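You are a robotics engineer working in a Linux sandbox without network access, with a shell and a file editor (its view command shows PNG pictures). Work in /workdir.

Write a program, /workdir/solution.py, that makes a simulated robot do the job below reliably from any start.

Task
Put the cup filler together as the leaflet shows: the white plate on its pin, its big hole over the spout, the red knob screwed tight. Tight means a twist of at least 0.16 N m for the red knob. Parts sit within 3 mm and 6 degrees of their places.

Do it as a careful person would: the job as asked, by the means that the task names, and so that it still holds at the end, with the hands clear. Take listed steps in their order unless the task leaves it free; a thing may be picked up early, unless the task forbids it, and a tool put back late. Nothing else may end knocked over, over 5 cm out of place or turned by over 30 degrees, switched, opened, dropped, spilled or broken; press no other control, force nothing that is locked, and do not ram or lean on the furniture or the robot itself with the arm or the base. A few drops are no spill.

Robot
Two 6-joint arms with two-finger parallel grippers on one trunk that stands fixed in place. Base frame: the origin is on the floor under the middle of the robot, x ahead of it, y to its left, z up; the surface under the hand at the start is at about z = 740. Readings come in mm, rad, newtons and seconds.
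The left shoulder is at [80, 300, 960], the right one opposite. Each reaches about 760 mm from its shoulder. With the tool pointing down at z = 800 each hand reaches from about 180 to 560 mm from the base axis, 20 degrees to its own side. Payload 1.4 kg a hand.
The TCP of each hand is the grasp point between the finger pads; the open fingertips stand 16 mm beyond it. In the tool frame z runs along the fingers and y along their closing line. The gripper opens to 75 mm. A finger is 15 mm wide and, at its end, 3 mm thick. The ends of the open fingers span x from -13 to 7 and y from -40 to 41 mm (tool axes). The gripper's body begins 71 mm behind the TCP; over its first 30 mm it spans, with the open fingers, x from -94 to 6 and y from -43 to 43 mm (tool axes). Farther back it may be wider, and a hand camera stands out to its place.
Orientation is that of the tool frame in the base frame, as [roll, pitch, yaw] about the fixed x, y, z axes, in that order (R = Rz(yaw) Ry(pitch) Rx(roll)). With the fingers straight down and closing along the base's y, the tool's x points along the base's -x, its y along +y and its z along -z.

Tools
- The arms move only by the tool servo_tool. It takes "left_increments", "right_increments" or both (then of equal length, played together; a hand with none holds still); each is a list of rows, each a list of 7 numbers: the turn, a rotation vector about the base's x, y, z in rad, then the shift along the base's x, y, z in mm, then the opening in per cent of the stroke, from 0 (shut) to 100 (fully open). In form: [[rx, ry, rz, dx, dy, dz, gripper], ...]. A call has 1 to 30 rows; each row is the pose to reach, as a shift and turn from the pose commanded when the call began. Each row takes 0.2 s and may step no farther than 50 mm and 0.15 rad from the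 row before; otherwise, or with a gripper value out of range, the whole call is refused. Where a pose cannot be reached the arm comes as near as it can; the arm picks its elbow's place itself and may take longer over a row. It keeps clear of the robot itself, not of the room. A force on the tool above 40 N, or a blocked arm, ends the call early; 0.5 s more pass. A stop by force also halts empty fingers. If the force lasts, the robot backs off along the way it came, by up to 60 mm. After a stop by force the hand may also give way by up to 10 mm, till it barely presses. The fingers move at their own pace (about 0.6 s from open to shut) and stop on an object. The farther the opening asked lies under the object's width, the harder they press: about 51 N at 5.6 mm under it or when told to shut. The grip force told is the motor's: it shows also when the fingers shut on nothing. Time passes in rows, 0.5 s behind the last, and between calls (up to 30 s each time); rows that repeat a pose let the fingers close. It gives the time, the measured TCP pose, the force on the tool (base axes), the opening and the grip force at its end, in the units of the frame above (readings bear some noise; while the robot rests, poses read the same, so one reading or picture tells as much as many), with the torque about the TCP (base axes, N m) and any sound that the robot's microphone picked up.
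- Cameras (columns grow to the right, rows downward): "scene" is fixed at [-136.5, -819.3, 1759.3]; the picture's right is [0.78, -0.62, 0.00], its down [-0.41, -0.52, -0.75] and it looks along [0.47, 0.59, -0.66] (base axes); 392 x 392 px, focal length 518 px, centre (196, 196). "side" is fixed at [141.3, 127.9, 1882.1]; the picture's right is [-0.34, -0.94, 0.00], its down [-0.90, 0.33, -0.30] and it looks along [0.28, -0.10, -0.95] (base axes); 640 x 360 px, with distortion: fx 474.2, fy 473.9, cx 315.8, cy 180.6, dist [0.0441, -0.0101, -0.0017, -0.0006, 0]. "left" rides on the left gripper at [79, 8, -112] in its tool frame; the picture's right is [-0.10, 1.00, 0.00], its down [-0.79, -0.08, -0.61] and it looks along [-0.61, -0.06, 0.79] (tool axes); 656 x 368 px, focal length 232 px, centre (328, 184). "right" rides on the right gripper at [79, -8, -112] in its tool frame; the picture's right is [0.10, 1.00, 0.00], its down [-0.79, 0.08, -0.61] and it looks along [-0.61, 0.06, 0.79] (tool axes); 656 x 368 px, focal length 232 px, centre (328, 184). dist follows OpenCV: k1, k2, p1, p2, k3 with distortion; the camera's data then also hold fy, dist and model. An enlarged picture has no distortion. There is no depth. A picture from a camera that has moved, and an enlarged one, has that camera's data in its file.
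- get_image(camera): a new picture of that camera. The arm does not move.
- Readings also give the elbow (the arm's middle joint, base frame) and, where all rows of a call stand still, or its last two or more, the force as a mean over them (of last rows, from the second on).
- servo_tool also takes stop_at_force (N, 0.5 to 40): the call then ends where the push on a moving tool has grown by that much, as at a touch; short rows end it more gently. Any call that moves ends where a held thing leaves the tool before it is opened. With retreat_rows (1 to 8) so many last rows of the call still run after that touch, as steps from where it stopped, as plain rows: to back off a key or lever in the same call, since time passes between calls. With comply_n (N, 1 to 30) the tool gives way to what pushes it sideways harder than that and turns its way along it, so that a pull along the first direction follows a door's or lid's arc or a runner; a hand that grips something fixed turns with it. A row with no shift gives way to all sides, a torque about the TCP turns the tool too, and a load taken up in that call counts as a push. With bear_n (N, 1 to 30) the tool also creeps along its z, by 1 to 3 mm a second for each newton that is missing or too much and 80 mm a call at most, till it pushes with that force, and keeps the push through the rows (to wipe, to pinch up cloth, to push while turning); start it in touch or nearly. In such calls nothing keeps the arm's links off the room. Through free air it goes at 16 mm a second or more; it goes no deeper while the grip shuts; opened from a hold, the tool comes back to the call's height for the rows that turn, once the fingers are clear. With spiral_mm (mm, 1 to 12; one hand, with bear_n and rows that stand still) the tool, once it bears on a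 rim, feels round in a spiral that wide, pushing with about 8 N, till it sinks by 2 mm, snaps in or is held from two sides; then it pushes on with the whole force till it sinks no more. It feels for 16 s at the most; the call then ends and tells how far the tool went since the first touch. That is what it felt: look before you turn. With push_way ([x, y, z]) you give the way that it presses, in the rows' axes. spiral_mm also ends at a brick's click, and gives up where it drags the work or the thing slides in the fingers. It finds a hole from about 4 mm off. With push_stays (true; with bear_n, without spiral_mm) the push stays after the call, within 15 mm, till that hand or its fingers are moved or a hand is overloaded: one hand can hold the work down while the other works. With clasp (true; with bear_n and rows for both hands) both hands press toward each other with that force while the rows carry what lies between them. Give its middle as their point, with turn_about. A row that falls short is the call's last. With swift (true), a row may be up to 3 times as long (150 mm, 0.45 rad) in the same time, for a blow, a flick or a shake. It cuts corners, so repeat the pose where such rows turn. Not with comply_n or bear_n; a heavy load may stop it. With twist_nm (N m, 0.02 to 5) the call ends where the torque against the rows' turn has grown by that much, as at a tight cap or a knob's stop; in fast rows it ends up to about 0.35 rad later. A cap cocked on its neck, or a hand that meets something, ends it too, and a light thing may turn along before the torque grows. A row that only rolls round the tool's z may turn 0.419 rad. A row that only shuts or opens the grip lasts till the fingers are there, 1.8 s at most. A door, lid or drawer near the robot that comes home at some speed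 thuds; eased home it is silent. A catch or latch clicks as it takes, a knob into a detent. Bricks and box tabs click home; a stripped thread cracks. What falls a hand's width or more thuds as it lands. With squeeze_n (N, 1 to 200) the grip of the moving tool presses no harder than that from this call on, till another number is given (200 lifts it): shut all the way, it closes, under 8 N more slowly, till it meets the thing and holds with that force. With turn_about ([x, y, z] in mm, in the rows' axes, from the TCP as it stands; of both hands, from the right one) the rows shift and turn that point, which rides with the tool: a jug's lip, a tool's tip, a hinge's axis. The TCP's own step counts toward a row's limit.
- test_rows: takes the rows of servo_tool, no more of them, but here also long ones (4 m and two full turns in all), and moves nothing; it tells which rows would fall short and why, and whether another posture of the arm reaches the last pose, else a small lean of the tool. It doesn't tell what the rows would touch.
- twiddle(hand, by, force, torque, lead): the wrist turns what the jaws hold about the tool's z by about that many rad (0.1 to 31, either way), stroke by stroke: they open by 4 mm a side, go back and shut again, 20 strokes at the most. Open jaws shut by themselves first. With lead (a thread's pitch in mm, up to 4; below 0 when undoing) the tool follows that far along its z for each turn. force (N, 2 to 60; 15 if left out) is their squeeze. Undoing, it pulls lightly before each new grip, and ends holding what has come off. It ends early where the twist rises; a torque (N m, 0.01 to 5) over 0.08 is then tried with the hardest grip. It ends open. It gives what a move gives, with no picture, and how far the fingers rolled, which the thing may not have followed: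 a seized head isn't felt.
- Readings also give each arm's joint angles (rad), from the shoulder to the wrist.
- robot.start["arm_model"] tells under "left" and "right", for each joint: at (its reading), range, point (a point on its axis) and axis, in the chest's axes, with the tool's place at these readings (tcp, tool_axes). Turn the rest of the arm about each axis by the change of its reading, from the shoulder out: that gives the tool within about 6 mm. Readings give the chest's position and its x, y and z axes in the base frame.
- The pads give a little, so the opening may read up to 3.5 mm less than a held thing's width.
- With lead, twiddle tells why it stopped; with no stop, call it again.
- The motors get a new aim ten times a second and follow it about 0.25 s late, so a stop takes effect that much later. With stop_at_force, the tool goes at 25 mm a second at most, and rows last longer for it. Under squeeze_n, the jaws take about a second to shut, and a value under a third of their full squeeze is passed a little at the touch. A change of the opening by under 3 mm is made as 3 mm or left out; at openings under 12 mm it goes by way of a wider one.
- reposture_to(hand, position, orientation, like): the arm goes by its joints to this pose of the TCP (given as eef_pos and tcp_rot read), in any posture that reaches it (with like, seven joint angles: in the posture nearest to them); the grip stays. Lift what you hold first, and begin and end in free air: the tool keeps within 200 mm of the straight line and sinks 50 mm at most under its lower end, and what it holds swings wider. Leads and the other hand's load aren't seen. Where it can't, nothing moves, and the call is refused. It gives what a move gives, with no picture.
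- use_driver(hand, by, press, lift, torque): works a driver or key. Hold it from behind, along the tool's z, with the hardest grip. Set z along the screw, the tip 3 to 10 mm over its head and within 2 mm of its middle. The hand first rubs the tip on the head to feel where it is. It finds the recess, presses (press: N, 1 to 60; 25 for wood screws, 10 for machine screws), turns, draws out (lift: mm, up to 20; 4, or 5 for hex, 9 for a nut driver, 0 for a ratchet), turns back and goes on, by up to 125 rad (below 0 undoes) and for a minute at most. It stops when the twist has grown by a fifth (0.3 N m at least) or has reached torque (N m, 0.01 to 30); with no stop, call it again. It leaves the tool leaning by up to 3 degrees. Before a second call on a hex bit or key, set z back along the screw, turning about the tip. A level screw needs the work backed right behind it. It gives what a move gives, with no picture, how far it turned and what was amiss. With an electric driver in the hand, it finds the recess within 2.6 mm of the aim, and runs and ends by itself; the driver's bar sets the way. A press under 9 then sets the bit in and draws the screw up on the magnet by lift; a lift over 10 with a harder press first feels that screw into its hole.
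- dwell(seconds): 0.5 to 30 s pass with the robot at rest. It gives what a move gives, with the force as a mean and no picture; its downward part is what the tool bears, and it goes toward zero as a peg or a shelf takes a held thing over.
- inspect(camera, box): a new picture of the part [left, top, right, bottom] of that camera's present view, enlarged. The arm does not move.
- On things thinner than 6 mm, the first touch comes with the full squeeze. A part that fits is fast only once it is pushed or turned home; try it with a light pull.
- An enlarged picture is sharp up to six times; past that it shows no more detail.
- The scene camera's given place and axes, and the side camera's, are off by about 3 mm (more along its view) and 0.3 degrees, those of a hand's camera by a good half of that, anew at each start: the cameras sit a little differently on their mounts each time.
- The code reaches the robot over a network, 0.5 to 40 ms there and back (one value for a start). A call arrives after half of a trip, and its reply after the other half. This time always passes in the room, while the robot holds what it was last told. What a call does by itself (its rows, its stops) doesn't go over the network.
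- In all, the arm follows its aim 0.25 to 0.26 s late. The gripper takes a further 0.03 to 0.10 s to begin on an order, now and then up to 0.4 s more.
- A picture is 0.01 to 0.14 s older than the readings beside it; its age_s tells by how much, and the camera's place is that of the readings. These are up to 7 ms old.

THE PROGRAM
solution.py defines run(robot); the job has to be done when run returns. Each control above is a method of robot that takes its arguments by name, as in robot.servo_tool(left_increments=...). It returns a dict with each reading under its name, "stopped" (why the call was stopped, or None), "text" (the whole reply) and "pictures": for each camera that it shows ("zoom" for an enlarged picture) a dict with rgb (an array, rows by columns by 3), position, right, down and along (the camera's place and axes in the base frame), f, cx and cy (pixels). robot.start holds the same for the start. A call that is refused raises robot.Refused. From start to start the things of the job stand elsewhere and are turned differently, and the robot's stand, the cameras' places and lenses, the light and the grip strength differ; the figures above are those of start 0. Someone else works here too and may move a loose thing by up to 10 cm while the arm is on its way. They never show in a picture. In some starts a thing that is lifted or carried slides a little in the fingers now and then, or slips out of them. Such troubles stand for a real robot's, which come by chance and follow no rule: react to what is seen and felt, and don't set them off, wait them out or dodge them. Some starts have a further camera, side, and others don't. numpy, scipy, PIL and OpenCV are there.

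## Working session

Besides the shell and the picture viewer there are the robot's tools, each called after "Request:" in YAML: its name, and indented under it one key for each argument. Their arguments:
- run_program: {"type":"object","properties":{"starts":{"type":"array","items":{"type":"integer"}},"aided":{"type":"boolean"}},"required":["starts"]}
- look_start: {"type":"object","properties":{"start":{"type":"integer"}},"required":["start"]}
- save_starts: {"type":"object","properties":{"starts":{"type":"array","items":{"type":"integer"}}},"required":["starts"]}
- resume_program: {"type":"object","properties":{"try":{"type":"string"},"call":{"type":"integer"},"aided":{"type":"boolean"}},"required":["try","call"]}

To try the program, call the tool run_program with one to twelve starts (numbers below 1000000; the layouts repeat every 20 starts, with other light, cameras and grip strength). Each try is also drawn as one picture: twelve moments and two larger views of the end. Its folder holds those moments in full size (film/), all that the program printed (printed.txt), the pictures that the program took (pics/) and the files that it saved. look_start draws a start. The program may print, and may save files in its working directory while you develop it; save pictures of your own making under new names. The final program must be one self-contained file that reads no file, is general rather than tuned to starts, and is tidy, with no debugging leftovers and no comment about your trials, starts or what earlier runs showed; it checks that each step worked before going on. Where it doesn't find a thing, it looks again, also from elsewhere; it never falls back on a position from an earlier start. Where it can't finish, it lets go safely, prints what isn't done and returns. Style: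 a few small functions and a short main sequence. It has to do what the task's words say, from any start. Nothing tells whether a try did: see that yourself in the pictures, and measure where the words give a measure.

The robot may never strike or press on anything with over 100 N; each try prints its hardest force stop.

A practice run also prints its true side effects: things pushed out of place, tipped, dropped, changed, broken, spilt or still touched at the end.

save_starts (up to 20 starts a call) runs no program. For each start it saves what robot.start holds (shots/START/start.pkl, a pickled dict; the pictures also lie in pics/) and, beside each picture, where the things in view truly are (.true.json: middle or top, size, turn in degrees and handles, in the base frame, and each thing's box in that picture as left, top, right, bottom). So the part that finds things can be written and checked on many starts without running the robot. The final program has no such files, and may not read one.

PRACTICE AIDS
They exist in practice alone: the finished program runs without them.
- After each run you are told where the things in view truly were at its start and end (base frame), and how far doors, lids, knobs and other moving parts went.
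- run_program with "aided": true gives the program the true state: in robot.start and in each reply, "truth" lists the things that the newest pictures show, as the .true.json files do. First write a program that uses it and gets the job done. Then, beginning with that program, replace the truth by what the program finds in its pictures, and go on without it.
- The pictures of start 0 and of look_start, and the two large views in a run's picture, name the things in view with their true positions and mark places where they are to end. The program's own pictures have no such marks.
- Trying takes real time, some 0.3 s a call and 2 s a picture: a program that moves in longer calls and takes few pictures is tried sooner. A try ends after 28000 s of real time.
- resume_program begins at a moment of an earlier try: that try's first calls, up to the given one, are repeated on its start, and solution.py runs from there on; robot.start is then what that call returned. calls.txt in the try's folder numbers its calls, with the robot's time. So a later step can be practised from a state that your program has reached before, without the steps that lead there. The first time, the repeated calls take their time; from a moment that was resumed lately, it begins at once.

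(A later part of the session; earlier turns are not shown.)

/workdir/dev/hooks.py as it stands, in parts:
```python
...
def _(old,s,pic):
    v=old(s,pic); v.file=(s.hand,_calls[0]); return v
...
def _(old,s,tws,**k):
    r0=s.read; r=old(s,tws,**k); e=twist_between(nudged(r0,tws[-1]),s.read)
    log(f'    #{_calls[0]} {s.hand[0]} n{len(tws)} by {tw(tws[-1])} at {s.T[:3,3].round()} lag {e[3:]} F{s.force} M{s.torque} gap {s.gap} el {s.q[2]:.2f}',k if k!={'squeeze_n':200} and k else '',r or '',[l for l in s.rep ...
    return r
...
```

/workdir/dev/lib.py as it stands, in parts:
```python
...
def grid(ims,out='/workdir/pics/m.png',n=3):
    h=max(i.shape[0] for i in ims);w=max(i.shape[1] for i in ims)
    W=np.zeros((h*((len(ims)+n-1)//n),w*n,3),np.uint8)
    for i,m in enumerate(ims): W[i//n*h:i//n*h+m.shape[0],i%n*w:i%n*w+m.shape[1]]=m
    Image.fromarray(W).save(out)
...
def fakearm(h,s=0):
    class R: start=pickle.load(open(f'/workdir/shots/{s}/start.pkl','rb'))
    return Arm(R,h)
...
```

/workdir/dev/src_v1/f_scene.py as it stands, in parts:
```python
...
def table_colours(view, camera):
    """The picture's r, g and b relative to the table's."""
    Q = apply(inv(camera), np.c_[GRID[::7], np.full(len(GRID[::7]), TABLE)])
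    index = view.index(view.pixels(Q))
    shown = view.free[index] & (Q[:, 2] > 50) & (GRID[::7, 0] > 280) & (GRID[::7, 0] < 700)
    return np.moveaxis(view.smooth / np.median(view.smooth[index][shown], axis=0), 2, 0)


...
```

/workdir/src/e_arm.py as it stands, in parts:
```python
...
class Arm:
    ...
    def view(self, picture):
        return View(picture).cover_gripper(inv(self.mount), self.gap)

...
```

```bash
cd /workdir && cat src/h_job.py
```

```text
# ---------------------------------------------------------------- planning a grasp

HEADINGS = np.arange(-105, 106, 7.5) * DEG
LEANS = np.arange(25, 76, 5) * DEG
SWEEP, PITCH, TWIST = 90 * DEG, 1.25, 0.28


def grasp(kind, T, heading, lean, side=1):
    """The tool pose that pinches a part standing at T."""
    pinch = apply(at(*T[:3, 3], heading), kind.spot * (1, side, 1))
    return tool(pinch, heading, lean) @ at(*-PINCH)


def straddles(part, T):
    """Whether the half open fingers at T stay clear of the part and, on the knob, lie between its lobes."""
    T = inv(part.T) @ T
    if part.kind is KNOB_KIND and abs(wrap(np.arctan2(T[1, 1], T[0, 1]), 45 * DEG)) < 15 * DEG:
        return False
    return part.shape.distance(apply(T, gripper_skin(part.kind.width + 10))).min() > 1.2


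def strain(cell, arm, T, gap, things, rise):
    """A cost of working at T, and of rising from there, that grows as joints and obstacles come near their limits."""
    room = min(arm.room(T), arm.room(lifted(T, rise)))
    if room < 0.02:
        return np.inf
    free = np.min([cell.clearances(lifted(T, h), gap, things) for h in (0, 25)], axis=0)
    return np.inf if free.min() < 0 else (np.maximum(10 - free, 0) ** 2).sum() + (25 * max(0.35 - room, 0)) ** 2


def plan(cell, part, seat):
    """The easiest way to take the part to its seat: cost, arm, grasp in the part's frame, and the seat's yaw to suit."""
    kind, best = part.kind, (np.inf,)
    period = 0 if kind is KNOB_KIND else kind.period
    turned = wrap(yaw_of(seat) - yaw_of(part.T), period) if period else 0.0
    rise = max(TABLE + MACHINE.height + 20 - seat[2, 3], kind.gates[0] + 20)
    for arm in cell.arms:
        if arm.side * part.T[1, 3] < -130:
            continue
        for lean, side in ((lean, side) for lean in LEANS for side in ((1, -1) if kind.spot[1] else (1,))):
            cost = (lean / DEG - 25) * 1.5
            if cost > best[0]:
                break
            takes = [grasp(kind, part.T, heading, lean, side) for heading in HEADINGS]
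            taking = np.array([strain(cell, arm, T, kind.width + 19, cell.things(part), 70)
                               if straddles(part, T) else np.inf for T in takes])
            if np.isinf(taking.min()):
                continue
            headings = HEADINGS + wrap(turned, 7.5 * DEG)
            placing = np.array([strain(cell, arm, lifted(grasp(kind, seat, heading, lean, side), 4), kind.width + 8,
                                       cell.built(), rise) for heading in headings])
            if kind is KNOB_KIND:
                placing = np.array([placing[j - 12:j + 1].max() if j >= 12 else np.inf for j in range(len(placing))])
            turns = headings - HEADINGS[:, None]
            fits = np.abs(wrap(turns - turned, period)) < 0.01 if period else True
            total = np.where(fits, cost + taking[:, None] + placing + np.abs(turns) * (30 if period else 1), np.inf)
            i, j = np.unravel_index(total.argmin(), total.shape)
            if total[i, j] < best[0]:
                best = total[i, j], arm, inv(part.T) @ takes[i], yaw_of(part.T) + turns[i, j]
    return best


# ---------------------------------------------------------------- taking and placing

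class Seat:
    """Where a part belongs on its parent."""

    def __init__(self, parent, place):
        self.parent, self.place = parent, place

    def over(self, height=0):
        return lifted(self.parent.T @ self.place, height)

    def height_of(self, part):
        return part.T[2, 3] - self.over()[2, 3]

    def turn_to(self, yaw):
        self.place = at(*self.place[:3, 3], yaw - yaw_of(self.parent.T))


def next_seat(cell, kind):
    mounted = {part.kind: part for part in cell.mounted}
    if kind is CUP_KIND:
        seats = [Seat(mounted[WHEEL_KIND], at(ARM * x, ARM * y, 6 - 21)) for x, y in QUARTERS]
        empty = [seat for seat in seats if all(norm((seat.over() - part.T)[:3, 3]) > 20 for part in cell.mounted)]
        return max(empty, key=lambda seat: seat.over()[:2, 3] @ (1, 0.7))
    if kind is HOPPER_KIND:
        return Seat(mounted[BRIDGE_KIND], at(z=24 - 12))
    return Seat(cell.machine, {SPOUT_KIND: at(-ARM, 0, 45.7), PLATE_KIND: at(z=105), WHEEL_KIND: at(z=127),
                               KNOB_KIND: at(z=148.9), BRIDGE_KIND: at(ARM, 0, 138.9)}[kind])


def take(cell, arm, part, grip):
    """Pinch the part and lift it. grip is the tool's pose in the part's frame."""
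    kind, planned = part.kind, part.T
    over = kind.shape.height - kind.spot[2] + 7
    arm.opening = min(kind.width + 19, STROKE)
    cell.travel(arm, lifted(part.T @ grip, over + 35))
    for height in (over + 8, 0, 0, 0):
        if not cell.relook(arm, part) or norm((part.T - planned)[:3, 3]) > 25:
            raise Trouble(f'the {kind.name} is no longer where it was')
        goal = lifted(part.T @ grip, height)
        if height == 0 and (np.abs(twist_between(arm.T @ at(*PINCH), goal @ at(*PINCH))) < doubt(1.5, 3, 1.8, 1.2)).all():
            break
        arm.move(goal, pace=10)
    arm.grip(0)
    cell.loose.remove(part)
    arm.load, part.held, part.source = part, inv(arm.T) @ part.T, (part.T, arm.q, arm.T)
    arm.check_hold()
    arm.move(lifted(arm.T, 25), pace=10)
    arm.check_hold()


def carry(cell, arm, seat):
    """Bring the held part over its seat, and the other hand's camera to where it sees that from the side."""
    gate = arm.load.kind.gates[0]
    cell.post(arm.mate, seat.over(gate)[:3, 3])
    cell.travel(arm, seat.over(gate + 15) @ inv(arm.load.held))
    cell.watch(arm)


def steer(cell, arm, seat, height):
    """Move the held part, by sight, until it is square over its seat."""
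    part = arm.load
    for _ in range(5):
        miss = twist_between(part.T, seat.over(height))
        if norm(miss[3:5]) < 0.7 and abs(miss[5]) < 2.5 and norm(miss[:2]) < DEG and abs(miss[2]) * part.kind.size < 1.2:
            return
        arm.move(nudged(part.T, miss * (1 if norm(miss[3:]) > 3 else 0.6)) @ inv(part.held), pace=8)
        cell.watch(arm)


def lower(cell, arm, seat, height):
    """Lower the held part to a height over its seat. Returns the height that it truly gets to."""
    arm.move(seat.over(height) @ inv(arm.load.held), pace=3)
    cell.watch(arm)
    return seat.height_of(arm.load)


def thread(cell, arm, seat):
    """Lower the held part into each of its guides, backing off where it sticks."""
    kind = arm.load.kind
    for gate in kind.gates:
        for _ in range(5):
            steer(cell, arm, seat, gate + 4)
            if lower(cell, arm, seat, max(gate - 6, 0)) < gate - 2.8:
                break
        else:
            raise Trouble(f'the {kind.name} does not go into its guide')


def settle(cell, arm, seat):
    """Lower the held part the rest of the way, into the middle of its play."""
    part = arm.load
    seat.parent = Posed(seat.parent.T if seat.parent.anchor is None else seat.parent.anchor)
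    for _ in range(5):
        miss = twist_between(part.T, seat.over())
        if miss[5] > -1.5 and norm(miss[3:5]) < 1.2 and abs(miss[2]) < DEG:
            break
        lower(cell, arm, seat, 0)
    if seat.height_of(part) > 4:
        raise Trouble(f'the {part.kind.name} sticks above its seat')


def wring(arm, seat, angle, **options):
    """One clockwise stroke round the stud. Returns why it stopped, if so."""
    stud = seat.over()[:3, 3]
    return arm.move(*(nudged(arm.T, np.r_[-a * UP, 0, 0, 0], stud) for a in np.linspace(0, angle, 17)[1:]), **options)


def screw(cell, arm, seat, grip):
    """Turn the knob down its stud until it is down and two strokes in a row meet the full twist.
    A short last stroke, in which a light grip slides round, takes up the recoil of those stops."""
    knob, height, stops = arm.load, seat.height_of(arm.load), 0
    knob.source = None
    for stroke in range(45):
        stopped = wring(arm, seat, SWEEP, twist_nm=TWIST)
        height = max(height - PITCH * SWEEP / (2 * np.pi), 0)
        if stopped or stroke % 6 == 0:
            knob.held = inv(arm.T) @ at(*seat.over(height)[:3, 3], yaw_of(arm.T @ knob.held))
            cell.watch(arm)
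            height = seat.height_of(knob)
        stops = stops + 1 if stopped and arm.holds() and height < 1.5 else 0
        if stops == 2:
            arm.grip(0, squeeze=14)
            wring(arm, seat, 28 * DEG)
            return
        arm.grip(knob.kind.width + 12)
        arm.move(seat.over(height) @ grip)
        arm.grip(0, squeeze=25)
    raise Trouble('the knob does not get tight')


def let_go(arm):
    width = arm.load.kind.width if arm.load else 0
    arm.grip(max(arm.gap, width) + 10)
    arm.load = None
    arm.move(lifted(arm.T, 45), pace=12)


def put_back(cell, arm):
    """Empty the hand; what it still holds goes back to where it was taken from."""
    part = arm.load
    if arm.holds() and part.source:
        place, *sighting = part.source
        try:
            cell.travel(arm, lifted(place, 20) @ inv(part.held))
            arm.rely_on(*sighting)
            arm.move(lifted(place, -1) @ inv(part.held), pace=4)
        except Trouble:
            pass
    let_go(arm)


def mount(cell, kind):
    """Take one part of this kind to its seat and see that it is there."""
    seat = next_seat(cell, kind)
    plans = [(*plan(cell, part, seat.over()), part) for part in cell.loose if part.kind is kind]
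    if not any(np.isfinite(p[0]) for p in plans):
        raise Trouble(f'no {kind.name} is found within reach')
    _, arm, grip, yaw, part = min(plans, key=lambda p: p[0])
    seat.turn_to(yaw)
    cell.park(arm.mate)
    take(cell, arm, part, grip)
    carry(cell, arm, seat)
    thread(cell, arm, seat)
    if kind is KNOB_KIND:
        screw(cell, arm, seat, grip)
        seat.turn_to(yaw_of(part.T))
    else:
        settle(cell, arm, seat)
    let_go(arm)
    part.T = part.anchor = seat.over()
    if not cell.confirm(part):
        cell.post(arm, part.pivot)
        if not cell.confirm(part):
            raise Trouble(f'the {kind.name} has not stayed on its seat')
    part.unsure(SEATED)
    cell.mounted.append(part)


def persist(cell, kind, attempts=6):
    """Mount a part; after a mishap, empty the hands, look over the table again and start afresh."""
    for attempt in range(attempts):
        try:
            if attempt or not cell.machine:
                cell.survey()
            return mount(cell, kind)
        except Trouble as trouble:
            reason = trouble
        for arm in cell.arms:
            if arm.load:
                put_back(cell, arm)
    raise reason


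def run(robot):
    cell = Cell(robot)
    todo = [kind for kind in KINDS for _ in range(kind.count)]
    try:
        while todo:
            persist(cell, todo[0])
            del todo[0]
        for arm in cell.arms:
            cell.park(arm)
    except (Trouble, robot.Refused) as trouble:
        print(f'Stopped: {trouble}. Not done: {", ".join(kind.name for kind in todo) or "parking the hands"}.')
```

```bash
cd /workdir && cat dev/hooks.py dev/lib.py dev/frames.py dev/go.py dev/rs.py dev/st.py build.py; ls runs/021_start103 runs/021_start103/pics | head -40
```

```text
import pickle,time,traceback
from PIL import Image
np.set_printoptions(precision=1,suppress=True,linewidth=200)
_log=open('log.txt','w'); _n=[0]; _calls=[0]; _shots=[]
def log(*a): print(*a,file=_log,flush=True)
def tw(e): return f'w{np.round(e[:3]/DEG,1)} d{np.round(e[3:],1)}'
def overlay(shot,view,bodies,others=(),text=''):
    im=view.rgb.copy()
    c,_=cv2.findContours((~view.free).astype(np.uint8),cv2.RETR_LIST,cv2.CHAIN_APPROX_SIMPLE)
    cv2.polylines(im,c,True,(255,255,0),1)
    for b in bodies:
        t=Track(b,shot,view,[*bodies,*others])
        if not len(t.P): continue
        t.search(2); g,w,_,_=t.misfit(1.6)
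        for p,k in zip(t.origin,w): cv2.circle(im,tuple((p*8).astype(int)),7,(0,255,0) if k>.3 else(255,0,255),-1,cv2.LINE_AA,3)
    im=im[::-1,::-1].copy(); cv2.putText(im,text,(5,14),0,.45,(255,0,0),1,cv2.LINE_AA)
    return im
def dump(tag,shots,bodies,others=(),arms=()):
    _n[0]+=1; name=f'v{_n[0]:03d}'
    rows=[np.hstack(([overlay(s,v,bodies,others,name+' '+tag) for v in s.views if v.rgb.shape==(368,656,3)]+[np.zeros((368,656,3),np.uint8)]*2)[:2]) for s in shots]
    Image.fromarray(np.vstack(rows)).save(name+'.jpg',quality=88)
    pickle.dump(dict(tag=tag,shots=[(s.T,[(v.file,v.f,v.centre,np.packbits(v.free)) for v in s.views]) for s in shots],bodies=[(getattr(getattr(b,'kind',None),'name','machine'),b.T) for b in bodies],others=[(getattr(getattr(b,'kind',None),'name','machine'),b.T) for b in others]),open(name+'.pkl','wb'))
    return name
def after(owner,name):
    def deco(f):
        old=getattr(owner,name) if owner else globals()[name]
        new=lambda *a,**k:f(old,*a,**k)
        setattr(owner,name,new) if owner else globals().__setitem__(name,new)
    return deco
@after(Arm,'view')
def _(old,s,pic):
    v=old(s,pic); v.file=(s.hand,_calls[0]); return v
@after(Arm,'play')
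def _(old,s,tws,**k):
    r0=s.read; r=old(s,tws,**k); e=twist_between(nudged(r0,tws[-1]),s.read)
    log(f'    #{_calls[0]} {s.hand[0]} n{len(tws)} by {tw(tws[-1])} at {s.T[:3,3].round()} lag {e[3:]} F{s.force} M{s.torque} gap {s.gap} el {s.q[2]:.2f}',k if k!={'squeeze_n':200} and k else '',r or '',[l for l in s.reply['text'].split('\n') if not l.startswith(('left_','right_','chest','time','left joints','right joints','stops so far','stopped in'))] or '')
    return r
_last={}
@after(None,'refine')
def _(old,shots,bodies,others=(),*a,**k):
    _last.update(shots=shots,bodies=bodies,others=others); return old(shots,bodies,others,*a,**k)
@after(Cell,'relook')
def _(old,c,arm,part):
    T0,P0=arm.T,part.T; r=old(c,arm,part)
    log(f'  relook {dump("relook",**_last)} {r} {part.match:.2f}/{part.seen} part {tw(twist_between(P0,part.T))} arm {tw(twist_between(T0,arm.T))}'); return r
@after(Cell,'watch')
def _(old,c,arm):
    part=arm.load; T0,H0,O0=arm.T,part.held,arm.mate.T; t=time.process_time(); r=old(c,arm); t=time.process_time()-t
    S=next_seat(c,part.kind).over(); e=twist_between(S,part.T); e[:3]=*np.cross(UP,part.T[:3,2])[:2],wrap(yaw_of(part.T)-yaw_of(S),part.kind.period or .001)
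    log(f'  watch {dump("watch",**_last)} m{part.match:.2f}/{part.seen} cams',[f'{s.match:.2f}' for s in _last['shots']],f'OFF {tw(e)} | arm {tw(twist_between(T0,arm.T))} slip {tw(twist_between(T0@H0,T0@part.held))} obs {norm(twist_between(O0,arm.mate.T)[3:]):.1f} {t:.1f}s'); return r
@after(Cell,'survey')
def _(old,c,*a,**k):
    t=time.process_time()
    try: return old(c,*a,**k)
    finally: log('survey',f'{time.process_time()-t:.0f}s',c.machine and c.machine.T[:2,3],[(p.kind.name,*p.T[:2,3].round().tolist(),round(p.match.item(),2)) for p in c.loose])
@after(None,'plan')
def _(old,c,part,seat):
    t=time.process_time(); r=old(c,part,seat)
    if len(r)>1:
        h=lambda T:round(np.arctan2(-T[0,1],T[1,1])/DEG)
        log('plan',part.kind.name,part.T[:2,3],f'cost {r[0]:.0f}',r[1].hand,'lean',round(np.arccos(-r[2][2,2])/DEG),'head',h(part.T@r[2]),h(at(yaw=r[3])@r[2]),f'{time.process_time()-t:.1f}s')
    else: log('plan',part.kind.name,part.T[:2,3],'none')
    return r
@after(Cell,'confirm')
def _(old,c,part):
    r=old(c,part); log(f'  confirm {dump("confirm",**_last)} {r} m{part.match:.2f}/{part.seen} cams',[f'{s.match:.2f}' for s in _last['shots']]); return r
@after(None,'mount')
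def _(old,c,kind):
    snap(c,_calls[0])
    try: return old(c,kind)
    except Trouble as e: log('TROUBLE',kind.name,_calls[0],e); print(_calls[0],e); raise
@after(None,'run')
def _(old,robot):
    try: old(Counted(robot))
    except Exception: log(traceback.format_exc()); print(traceback.format_exc()[-300:])
class Counted:
    def __init__(s,r): s.r=r; s.start=r.start; s.Refused=r.Refused
    def __getattr__(s,n):
        def f(**k): _calls[0]+=1; return getattr(s.r,n)(**k)
        return f

def snap(cell,tag):
    A=[{k:v for k,v in a.__dict__.items() if k in('errors','spread','sightings','leftover','opening')} for a in cell.arms]
    P=lambda L:[(p.kind.name,p.T,p.anchor,p.doubt,p.held) for p in L]
    pickle.dump(dict(arms=A,mounts=[a.mount for a in cell.arms],model=cell.arms[0].robot.start['arm_model'],machine=cell.machine and cell.machine.T,mounted=P(cell.mounted),loose=P(cell.loose),call=_calls[0]),open(f'snap_{tag}.pkl','wb'))
    log('SNAP',tag,_calls[0])
def restore(robot,blob):
    import base64; d=pickle.loads(base64.b64decode(blob)); r=Counted(robot); r.start=dict(robot.start,arm_model=d['model'])
    r.start['pictures']={h:robot.get_image(camera=h)['pictures'][h] for h in('left','right')}; _calls[0]=2
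    cell=Cell(r)
    for a,s,m in zip(cell.arms,d['arms'],d['mounts']): a.__dict__.update(s); a.mount=m; a.take(r.start)
    cell.machine=Body(MACHINE,d['machine'])
    for L,ps in((cell.mounted,d['mounted']),(cell.loose,d['loose'])):
        for n,T,an,do,he in ps:
            p=Part(next(k for k in KINDS if k.name==n),T); p.anchor,p.doubt,p.held=an,do,he; L.append(p)
    return cell
import glob,pickle,json,time,sys
for f in sorted(glob.glob('/workdir/src/[a-z]_*.py')): exec(compile(open(f).read(),f,'exec'))
from PIL import Image
np.set_printoptions(precision=2,suppress=True,linewidth=170)
def overlay(shot,view,bodies,others=(),scale=1,text=''):
    im=cv2.resize(view.rgb,None,fx=scale,fy=scale,interpolation=cv2.INTER_CUBIC)
    c,_=cv2.findContours((~view.free).astype(np.uint8),cv2.RETR_LIST,cv2.CHAIN_APPROX_SIMPLE)
    cv2.polylines(im,[(k*scale).astype(np.int32) for k in c],True,(255,255,0),1)
    for b in bodies:
        t=Track(b,shot,view,[*bodies,*others])
        if not len(t.P): continue
        t.search(2); g,w,_,_=t.misfit(1.6)
        for p,k in zip(t.origin,w): cv2.circle(im,tuple(((p+.5)*scale*8-4).astype(int)),8,(0,255,0) if k>.3 else(255,0,255),-1,cv2.LINE_AA,3)
    cv2.putText(im,text,(5,14),0,.45,(255,0,0),1,cv2.LINE_AA)
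    return im
def grid(ims,out='/workdir/pics/m.png',n=3):
    h=max(i.shape[0] for i in ims);w=max(i.shape[1] for i in ims)
    W=np.zeros((h*((len(ims)+n-1)//n),w*n,3),np.uint8)
    for i,m in enumerate(ims): W[i//n*h:i//n*h+m.shape[0],i%n*w:i%n*w+m.shape[1]]=m
    Image.fromarray(W).save(out)
def readpose(o,h): return pose(Rotation.from_euler('xyz',o[h+'_tcp_rot']).as_matrix(),o[h+'_eef_pos'])
def mkview(rgb,f,c): return View(dict(rgb=rgb,f=f,cx=c[0]+.5,cy=c[1]+.5,right=[1,0,0],down=[0,1,0],along=[0,0,1],position=[0,0,0]))
def fakearm(h,s=0):
    class R: start=pickle.load(open(f'/workdir/shots/{s}/start.pkl','rb'))
    return Arm(R,h)
def fakecell(run,tag):
    d=pickle.load(open(f'/workdir/runs/{run}/snap_{tag}.pkl','rb'))
    class R: start=dict(pickle.load(open('/workdir/shots/0/start.pkl','rb')),arm_model=d['model'])
    cell=Cell(R)
    for a,s,m in zip(cell.arms,d['arms'],d['mounts']): a.__dict__.update(s); a.mount=m; a.take(R.start)
    cell.machine=Body(MACHINE,d['machine']) if d['machine'] is not None else None
    for L,ps in((cell.mounted,d['mounted']),(cell.loose,d['loose'])):
        for n,T,an,do,he in ps:
            p=Part(next(k for k in KINDS if k.name==n),T); p.anchor,p.doubt,p.held=an,do,he; L.append(p)
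    return cell
from lib import *
import functools
@functools.cache
def picfiles(run):
    calls=[int(l.split()[0]) for l in open(f'/workdir/runs/{run}/calls.txt') if l.split()[-1] in('get_image','inspect')]
    files=sorted((f for f in glob.glob(f'/workdir/runs/{run}/pics/*.png') if '/000_' not in f),key=lambda f:int(f.split('/')[-1].split('_')[0]))
    if len(calls)>len(files): calls=calls[-len(files):]; calls=[c-calls[0]+1 for c in calls]
    return dict(zip(calls,files))
def load_frame(run,n):
    d=pickle.load(open(f'/workdir/runs/{run}/v{n:03d}.pkl','rb')); shots=[]
    for T,vs in d['shots']:
        views=[]
        for k,((hand,call),f,c,free) in enumerate(vs):
            rgb=np.array(Image.open(picfiles(run)[call]).convert('RGB'))
            v=mkview(rgb,f,c); v.free=np.unpackbits(free)[:rgb.shape[0]*rgb.shape[1]].reshape(rgb.shape[:2])>0; views.append(v)
        shots.append(Shot(views,T))
    return d,shots
def run(robot):
    try:
        cell=restore(robot,BLOB)
        todo=[k for k in KINDS for _ in range(cell.wanted(k))]
        for k in todo[:globals().get('STEPS',99)]: persist(cell,k)
        for a in cell.arms: cell.park(a)
    except Exception: log(traceback.format_exc()); print(traceback.format_exc()[-300:])
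# rs.py RUN SNAP script: build a resume program with that snapshot
import sys,base64,subprocess,pickle
run,tag,script=sys.argv[1:4]; b=open(f'/workdir/runs/{run}/snap_{tag}.pkl','rb').read()
open('/tmp/blob.py','w').write('BLOB='+repr(base64.b64encode(b).decode())+'\n')
subprocess.run(['python3','build.py','dev/hooks.py','/tmp/blob.py',script],cwd='/workdir')
compile(open('/workdir/solution.py').read(),'s','exec'); print('call',pickle.loads(b)['call'])
# st.py run-prefix: one line for each try: for each mount its watches, largest slide, worst match
import sys,re,glob,numpy as np
num=lambda s:np.array([float(x) for x in s.split()])
for d in sorted(glob.glob(f'/workdir/runs/{sys.argv[1]}*'),key=lambda d:int(d.split('start')[-1])):
    out=[];cur=None
    def flush():
        if cur: out.append(f"{cur['k'][:2]}{cur['arm']}{cur['n']}"+(f"~{cur['w']:.0f}°{cur['d']:.0f}" if cur['w']>4 or cur['d']>6 else '')+(f" m{cur['m']:.2f}" if cur['m']<.5 else '')+(f" c{cur['c']:.2f}" if cur['c']<.55 else '')+cur['t'])
    for l in open(d+'/log.txt'):
        if l.startswith('SNAP'): flush(); cur=dict(k='?',arm='',n=0,w=0,d=0,m=1,c=1,t='')
        if l.startswith('plan'): cur['k']=l.split()[1]
        if l.startswith('  watch'):
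            cur['n']+=1; m=re.search(r'slip w\[(.*?)\] d\[(.*?)\]',l); cur['m']=min(cur['m'],float(re.search(r' m([\d.]+)/',l)[1]))
            if cur['k']!='knob' or cur['n']<3: cur['w']=max(cur['w'],np.linalg.norm(num(m[1])[:2])); cur['d']=max(cur['d'],np.linalg.norm(num(m[2])))
        if l.startswith('  confirm'): cur['c']=float(re.search(r' m([\d.]+)/',l)[1])
        if l.startswith('TROUBLE'): cur['t']+=' !'+' '.join(l.split()[2:3]+l.split()[-3:])+'!'
        if 'stopped in' in l and 'torque grew' not in l: cur['t']+=' [stop '+l.split()[0]+']'
        if 'other arm' in l and cur: cur['t']+=' [mate]'
    flush(); print(d.split('/')[-1][4:],'|'.join(out))
import glob,sys
parts=[open(f).read().strip('\n') for f in sorted(glob.glob('/workdir/src/[a-z]_*.py'))]+[open(f).read() for f in sys.argv[1:]]
open('/workdir/solution.py','w').write('\n\n\n'.join(parts).rstrip('\n')+'\n')
runs/021_start103:
calls.txt
film
film.png
log.txt
pics
printed.txt
solution.py

runs/021_start103/pics:
000_left.json
000_left.png
000_right.json
000_right.png
000_scene.json
000_scene.png
000_side.json
000_side.png
002_left.json
002_left.png
006_right.json
006_right.png
010_left.json
010_left.png
014_right.json
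014_right.png
018_left.json
018_left.png
022_right.json
022_right.png
026_left.json
026_left.png
030_right.json
030_right.png
034_left.json
034_left.png
038_right.json
038_right.png
042_left.json
042_left.png
```

```bash
cd /workdir && cat > /tmp/a.py <<'E'
import sys; sys.path.insert(0,'dev')
from lib import *
fs=sorted(glob.glob('runs/021_start103/pics/0[0-3]*_[lr]*.png'))[2:11]
grid([np.array(Image.open(f).convert('RGB'))[::-1,::-1] for f in fs],n=3)
print(fs)
E
python3 /tmp/a.py; grep -v '^    #' runs/021_start103/log.txt | head
```

```text
['runs/021_start103/pics/002_left.png', 'runs/021_start103/pics/006_right.png', 'runs/021_start103/pics/010_left.png', 'runs/021_start103/pics/014_right.png', 'runs/021_start103/pics/018_left.png', 'runs/021_start103/pics/022_right.png', 'runs/021_start103/pics/026_left.png', 'runs/021_start103/pics/030_right.png', 'runs/021_start103/pics/034_left.png']
survey 25s [520.5  33.9] [('wheel', 594.0, -211.0, 0.86), ('bridge', 523.0, 421.0, 0.88), ('plate', 560.0, 270.0, 0.81), ('spout', 355.0, 191.0, 0.79), ('cup', 473.0, -226.0, 0.83), ('knob', 403.0, 321.0, 0.86), ('cup', 452.0, -116.0, 0.82), ('cup', 375.0, -117.0, 0.83), ('cup', 464.0, -307.0, 0.78), ('hopper', 654.0, -373.0, 0.53)]
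survey 22s [520.5  33.9] [('wheel', 594.0, -211.0, 0.87), ('bridge', 524.0, 421.0, 0.87), ('plate', 560.0, 269.0, 0.82), ('cup', 452.0, -116.0, 0.84), ('spout', 355.0, 191.0, 0.78), ('cup', 473.0, -226.0, 0.83), ('knob', 403.0, 321.0, 0.85), ('cup', 375.0, -116.0, 0.8), ('cup', 465.0, -307.0, 0.77), ('hopper', 654.0, -372.0, 0.54)]
survey 25s [520.5  33.9] [('wheel', 594.0, -211.0, 0.86), ('bridge', 524.0, 421.0, 0.89), ('plate', 560.0, 270.0, 0.83), ('spout', 355.0, 191.0, 0.8), ('cup', 452.0, -116.0, 0.83), ('knob', 405.0, 322.0, 0.86), ('cup', 473.0, -226.0, 0.82), ('cup', 375.0, -117.0, 0.8), ('cup', 465.0, -307.0, 0.76), ('hopper', 654.0, -373.0, 0.52)]
survey 25s [520.5  33.9] [('wheel', 594.0, -211.0, 0.87), ('bridge', 524.0, 421.0, 0.88), ('plate', 560.0, 270.0, 0.82), ('spout', 355.0, 191.0, 0.81), ('cup', 452.0, -117.0, 0.85), ('cup', 473.0, -226.0, 0.83), ('knob', 405.0, 321.0, 0.85), ('cup', 465.0, -307.0, 0.8), ('cup', 375.0, -116.0, 0.8), ('hopper', 654.0, -372.0, 0.55)]
survey 21s [520.5  33.9] [('wheel', 594.0, -211.0, 0.88), ('bridge', 523.0, 421.0, 0.88), ('plate', 559.0, 270.0, 0.82), ('spout', 355.0, 191.0, 0.8), ('knob', 403.0, 321.0, 0.86), ('cup', 473.0, -226.0, 0.82), ('cup', 452.0, -116.0, 0.82), ('cup', 375.0, -117.0, 0.8), ('cup', 465.0, -307.0, 0.78), ('hopper', 653.0, -371.0, 0.55)]
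survey 25s [520.5  33.9] [('wheel', 594.0, -211.0, 0.86), ('bridge', 523.0, 421.0, 0.88), ('plate', 559.0, 270.0, 0.8), ('spout', 355.0, 191.0, 0.8), ('knob', 404.0, 323.0, 0.86), ('cup', 453.0, -116.0, 0.83), ('cup', 473.0, -226.0, 0.8), ('cup', 375.0, -116.0, 0.8), ('cup', 465.0, -307.0, 0.79), ('hopper', 654.0, -371.0, 0.55)]
```

View /workdir/pics/m.png

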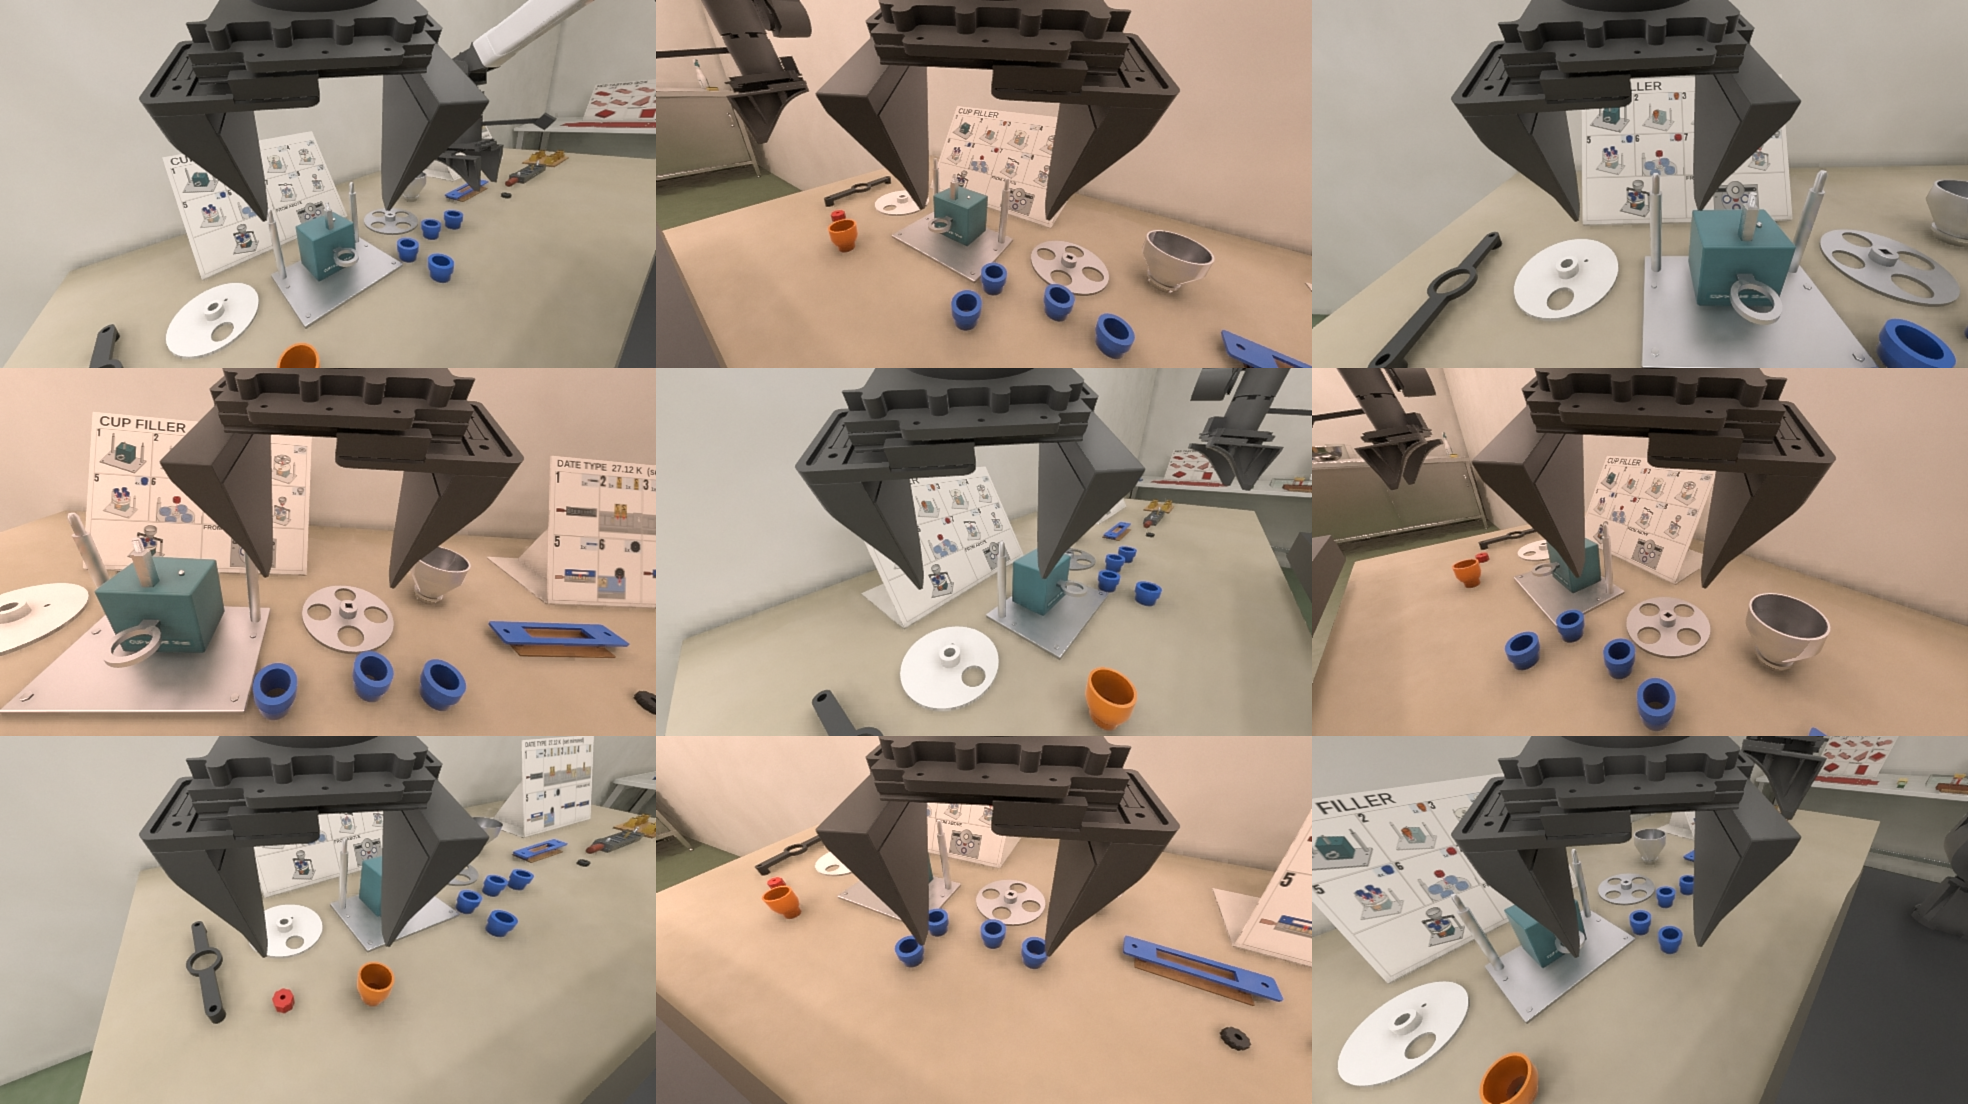

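```bash
cd /workdir && cat > /tmp/a.py <<'E'
import sys; sys.path.insert(0,'dev')
from lib import *
def load(f):
    j=json.load(open(f[:-4]+'.json')); j['rgb']=np.array(Image.open(f).convert('RGB')); return j
print(json.load(open('runs/021_start103/pics/002_left.json')))
seen=set()
for d in sorted(glob.glob('runs/0[12]*_start*'))[::-1]:
    s=d.split('start')[-1]
    if s in seen or not glob.glob(d+'/pics/002_left.png'): continue
    seen.add(s); out=[]
    for h,n in(('left',2),('right',6)):
        f=f'{d}/pics/{n:03d}_{h}.png'
        if not glob.glob(f): continue
        p=load(f)
        if 'f' not in p: p['f']=p.get('focal')
        a=fakearm(h); v=a.view(p)
        c=table_colours(v,v.told); r,g,b=c
        m=(g>1.4*r)&(b>1.4*r)&(b<1.5*g)&v.free&(v.smooth[...,1]>25)
        n_,lab,st,_=cv2.connectedComponentsWithStats(m.astype(np.uint8)); k=1+st[1:,4].argmax(); mm=cv2.erode((lab==k).astype(np.uint8),np.ones((3,3)))>0
        R,G,B=np.moveaxis(v.smooth,2,0)
        out.append(f'{h[0]} tab {(v.smooth[100,100]/c[:,100,100]).round()} area {st[k,4]} 2nd {np.sort(st[1:,4])[-2] if n_>2 else 0} g/r {np.percentile((g/r)[mm],[5,95]).round(2)} b/g {np.percentile((b/g)[mm],[5,95]).round(2)} raw {np.median((G/R)[mm]):.2f}')
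    print(s,' | '.join(out))
E
python3 /tmp/a.py
```

```text
{'position': [171.0, 251.6, 1079.2], 'right': [0.5324, 0.8449, 0.0513], 'down': [0.2565, -0.2188, 0.9415], 'along': [0.8066, -0.488, -0.3333], 'f': 232.5, 'cx': 328.0, 'cy': 184.0, 'age_s': 0.043}
111 l tab [197. 188. 171.] area 1314 2nd 20 g/r [1.45 1.58] b/g [1.16 1.18] raw 1.47 | r tab [192. 180. 163.] area 1255 2nd 32 g/r [1.42 1.55] b/g [1.11 1.16] raw 1.42
110 l tab [161. 155. 143.] area 2007 2nd 39 g/r [1.46 1.63] b/g [1.14 1.19] raw 1.50 | r tab [172. 161. 149.] area 1694 2nd 23 g/r [1.44 1.61] b/g [1.11 1.18] raw 1.43
109 l tab [162. 146. 122.] area 1621 2nd 18 g/r [1.41 1.56] b/g [1.13 1.17] raw 1.37 | r tab [148. 141. 123.] area 1451 2nd 21 g/r [1.43 1.58] b/g [1.11 1.16] raw 1.44
108 l tab [159. 153. 133.] area 1951 2nd 44 g/r [1.42 1.61] b/g [1.15 1.18] raw 1.51 | r tab [169. 159. 143.] area 1647 2nd 31 g/r [1.44 1.6 ] b/g [1.12 1.17] raw 1.46
107 l tab [170. 160. 140.] area 1855 2nd 35 g/r [1.44 1.59] b/g [1.14 1.17] raw 1.45 | r tab [166. 156. 130.] area 1515 2nd 22 g/r [1.42 1.58] b/g [1.09 1.16] raw 1.44
106 l tab [203. 191. 168.] area 1365 2nd 20 g/r [1.42 1.56] b/g [1.13 1.16] raw 1.44 | r tab [184. 173. 149.] area 1609 2nd 19 g/r [1.42 1.58] b/g [1.12 1.17] raw 1.44
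105 l tab [149. 134. 113.] area 1777 2nd 29 g/r [1.42 1.6 ] b/g [1.14 1.17] raw 1.41 | r tab [159. 148. 126.] area 1612 2nd 11 g/r [1.43 1.6 ] b/g [1.11 1.17] raw 1.43
104 l tab [178. 164. 145.] area 1775 2nd 19 g/r [1.46 1.59] b/g [1.14 1.18] raw 1.41 | r tab [161. 152. 137.] area 1759 2nd 12 g/r [1.43 1.56] b/g [1.12 1.17] raw 1.42
103 l tab [177. 163. 142.] area 1481 2nd 27 g/r [1.43 1.59] b/g [1.15 1.17] raw 1.44 | r tab [194. 159. 132.] area 1299 2nd 14 g/r [1.42 1.55] b/g [1.12 1.16] raw 1.24
102 l tab [174. 154. 124.] area 1741 2nd 28 g/r [1.42 1.59] b/g [1.13 1.18] raw 1.36 | r tab [176. 166. 138.] area 1413 2nd 18 g/r [1.42 1.55] b/g [1.1  1.16] raw 1.42
101 l tab [133. 123. 109.] area 1994 2nd 44 g/r [1.42 1.62] b/g [1.13 1.17] raw 1.43 | r tab [197. 181. 155.] area 1217 2nd 4 g/r [1.42 1.53] b/g [1.11 1.16] raw 1.38
100 l tab [170. 156. 140.] area 1842 2nd 44 g/r [1.42 1.59] b/g [1.15 1.18] raw 1.42 | r tab [182. 172. 157.] area 1617 2nd 5 g/r [1.43 1.56] b/g [1.12 1.16] raw 1.41
68 l tab [164. 153. 128.] area 1728 2nd 25 g/r [1.43 1.59] b/g [1.13 1.17] raw 1.44 | r tab [170. 149. 121.] area 1585 2nd 10 g/r [1.43 1.55] b/g [1.1  1.16] raw 1.32
51 l tab [168. 155. 134.] area 1495 2nd 26 g/r [1.43 1.6 ] b/g [1.15 1.17] raw 1.45 | r tab [179. 173. 156.] area 1338 2nd 23 g/r [1.42 1.57] b/g [1.11 1.15] raw 1.48
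47 l tab [180. 166. 145.] area 1910 2nd 45 g/r [1.46 1.6 ] b/g [1.14 1.17] raw 1.41 | r tab [180. 169. 149.] area 1687 2nd 18 g/r [1.42 1.55] b/g [1.1  1.16] raw 1.42
45 l tab [193. 181. 161.] area 1365 2nd 22 g/r [1.44 1.55] b/g [1.14 1.16] raw 1.43 | r tab [187. 169. 146.] area 1170 2nd 1 g/r [1.42 1.54] b/g [1.12 1.16] raw 1.36
44 l tab [144. 135. 113.] area 1855 2nd 36 g/r [1.44 1.62] b/g [1.16 1.2 ] raw 1.47 | r tab [149. 137. 114.] area 1673 2nd 25 g/r [1.42 1.6 ] b/g [1.12 1.18] raw 1.42
41 l tab [178. 168. 147.] area 1674 2nd 15 g/r [1.43 1.62] b/g [1.13 1.17] raw 1.46 | r tab [175. 164. 149.] area 1782 2nd 20 g/r [1.43 1.57] b/g [1.12 1.17] raw 1.42
30 l tab [164. 156. 133.] area 1852 2nd 31 g/r [1.46 1.59] b/g [1.14 1.17] raw 1.47 | r tab [212. 191. 155.] area 1350 2nd 6 g/r [1.41 1.53] b/g [1.1  1.16] raw 1.35
26 l tab [170. 163. 148.] area 1991 2nd 30 g/r [1.43 1.59] b/g [1.14 1.18] raw 1.48 | r tab [182. 165. 142.] area 1466 2nd 16 g/r [1.42 1.58] b/g [1.13 1.18] raw 1.38
23 l tab [170. 149. 125.] area 1915 2nd 14 g/r [1.42 1.58] b/g [1.13 1.18] raw 1.34 | r tab [180. 171. 152.] area 1536 2nd 11 g/r [1.42 1.56] b/g [1.12 1.16] raw 1.44
22 l tab [156. 139. 120.] area 2024 2nd 28 g/r [1.44 1.6 ] b/g [1.15 1.18] raw 1.38 | r tab [149. 143. 130.] area 1841 2nd 35 g/r [1.45 1.6 ] b/g [1.12 1.18] raw 1.48
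20 l tab [160. 146. 127.] area 1606 2nd 43 g/r [1.42 1.6 ] b/g [1.14 1.17] raw 1.42 | r tab [182. 167. 147.] area 1387 2nd 17 g/r [1.44 1.55] b/g [1.12 1.16] raw 1.38
19 l tab [180. 170. 150.] area 1934 2nd 47 g/r [1.43 1.61] b/g [1.14 1.18] raw 1.46 | r tab [185. 171. 148.] area 1361 2nd 9 g/r [1.42 1.56] b/g [1.12 1.15] raw 1.40
9 l tab [151. 146. 135.] area 1526 2nd 34 g/r [1.44 1.63] b/g [1.14 1.18] raw 1.52 | r tab [174. 158. 137.] area 1228 2nd 15 g/r [1.42 1.55] b/g [1.12 1.15] raw 1.37
8 l tab [183. 174. 153.] area 1425 2nd 23 g/r [1.42 1.57] b/g [1.13 1.16] raw 1.46 | r tab [199. 194. 171.] area 1476 2nd 22 g/r [1.42 1.55] b/g [1.11 1.16] raw 1.47
18 l tab [183. 175. 150.] area 1693 2nd 11 g/r [1.46 1.59] b/g [1.13 1.17] raw 1.47 | r tab [184. 172. 149.] area 1570 2nd 12 g/r [1.43 1.57] b/g [1.11 1.16] raw 1.42
17 l tab [157. 144. 129.] area 1962 2nd 42 g/r [1.46 1.62] b/g [1.15 1.19] raw 1.42 | r tab [199. 188. 172.] area 1532 2nd 12 g/r [1.41 1.57] b/g [1.11 1.17] raw 1.43
16 l tab [164. 151. 130.] area 1876 2nd 33 g/r [1.45 1.59] b/g [1.15 1.18] raw 1.42 | r tab [205. 186. 159.] area 1709 2nd 24 g/r [1.42 1.56] b/g [1.11 1.16] raw 1.36
15 l tab [189. 180. 158.] area 1746 2nd 27 g/r [1.42 1.58] b/g [1.13 1.17] raw 1.46 | r tab [186. 179. 158.] area 1705 2nd 28 g/r [1.43 1.58] b/g [1.11 1.17] raw 1.45
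14 l tab [169. 155. 131.] area 1731 2nd 30 g/r [1.43 1.59] b/g [1.13 1.17] raw 1.41 | r tab [148. 138. 118.] area 1683 2nd 12 g/r [1.44 1.61] b/g [1.11 1.17] raw 1.42
13 l tab [158. 147. 128.] area 1683 2nd 39 g/r [1.41 1.6 ] b/g [1.15 1.17] raw 1.44 | r tab [157. 149. 133.] area 1627 2nd 20 g/r [1.43 1.61] b/g [1.13 1.18] raw 1.46
12 l tab [198. 188. 163.] area 1316 2nd 37 g/r [1.49 1.56] b/g [1.12 1.15] raw 1.45 | r tab [186. 170. 146.] area 1280 2nd 19 g/r [1.42 1.56] b/g [1.1  1.15] raw 1.38
11 l tab [161. 149. 128.] area 1770 2nd 44 g/r [1.42 1.6 ] b/g [1.13 1.17] raw 1.44 | r tab [174. 167. 147.] area 1511 2nd 25 g/r [1.42 1.59] b/g [1.11 1.17] raw 1.47
```

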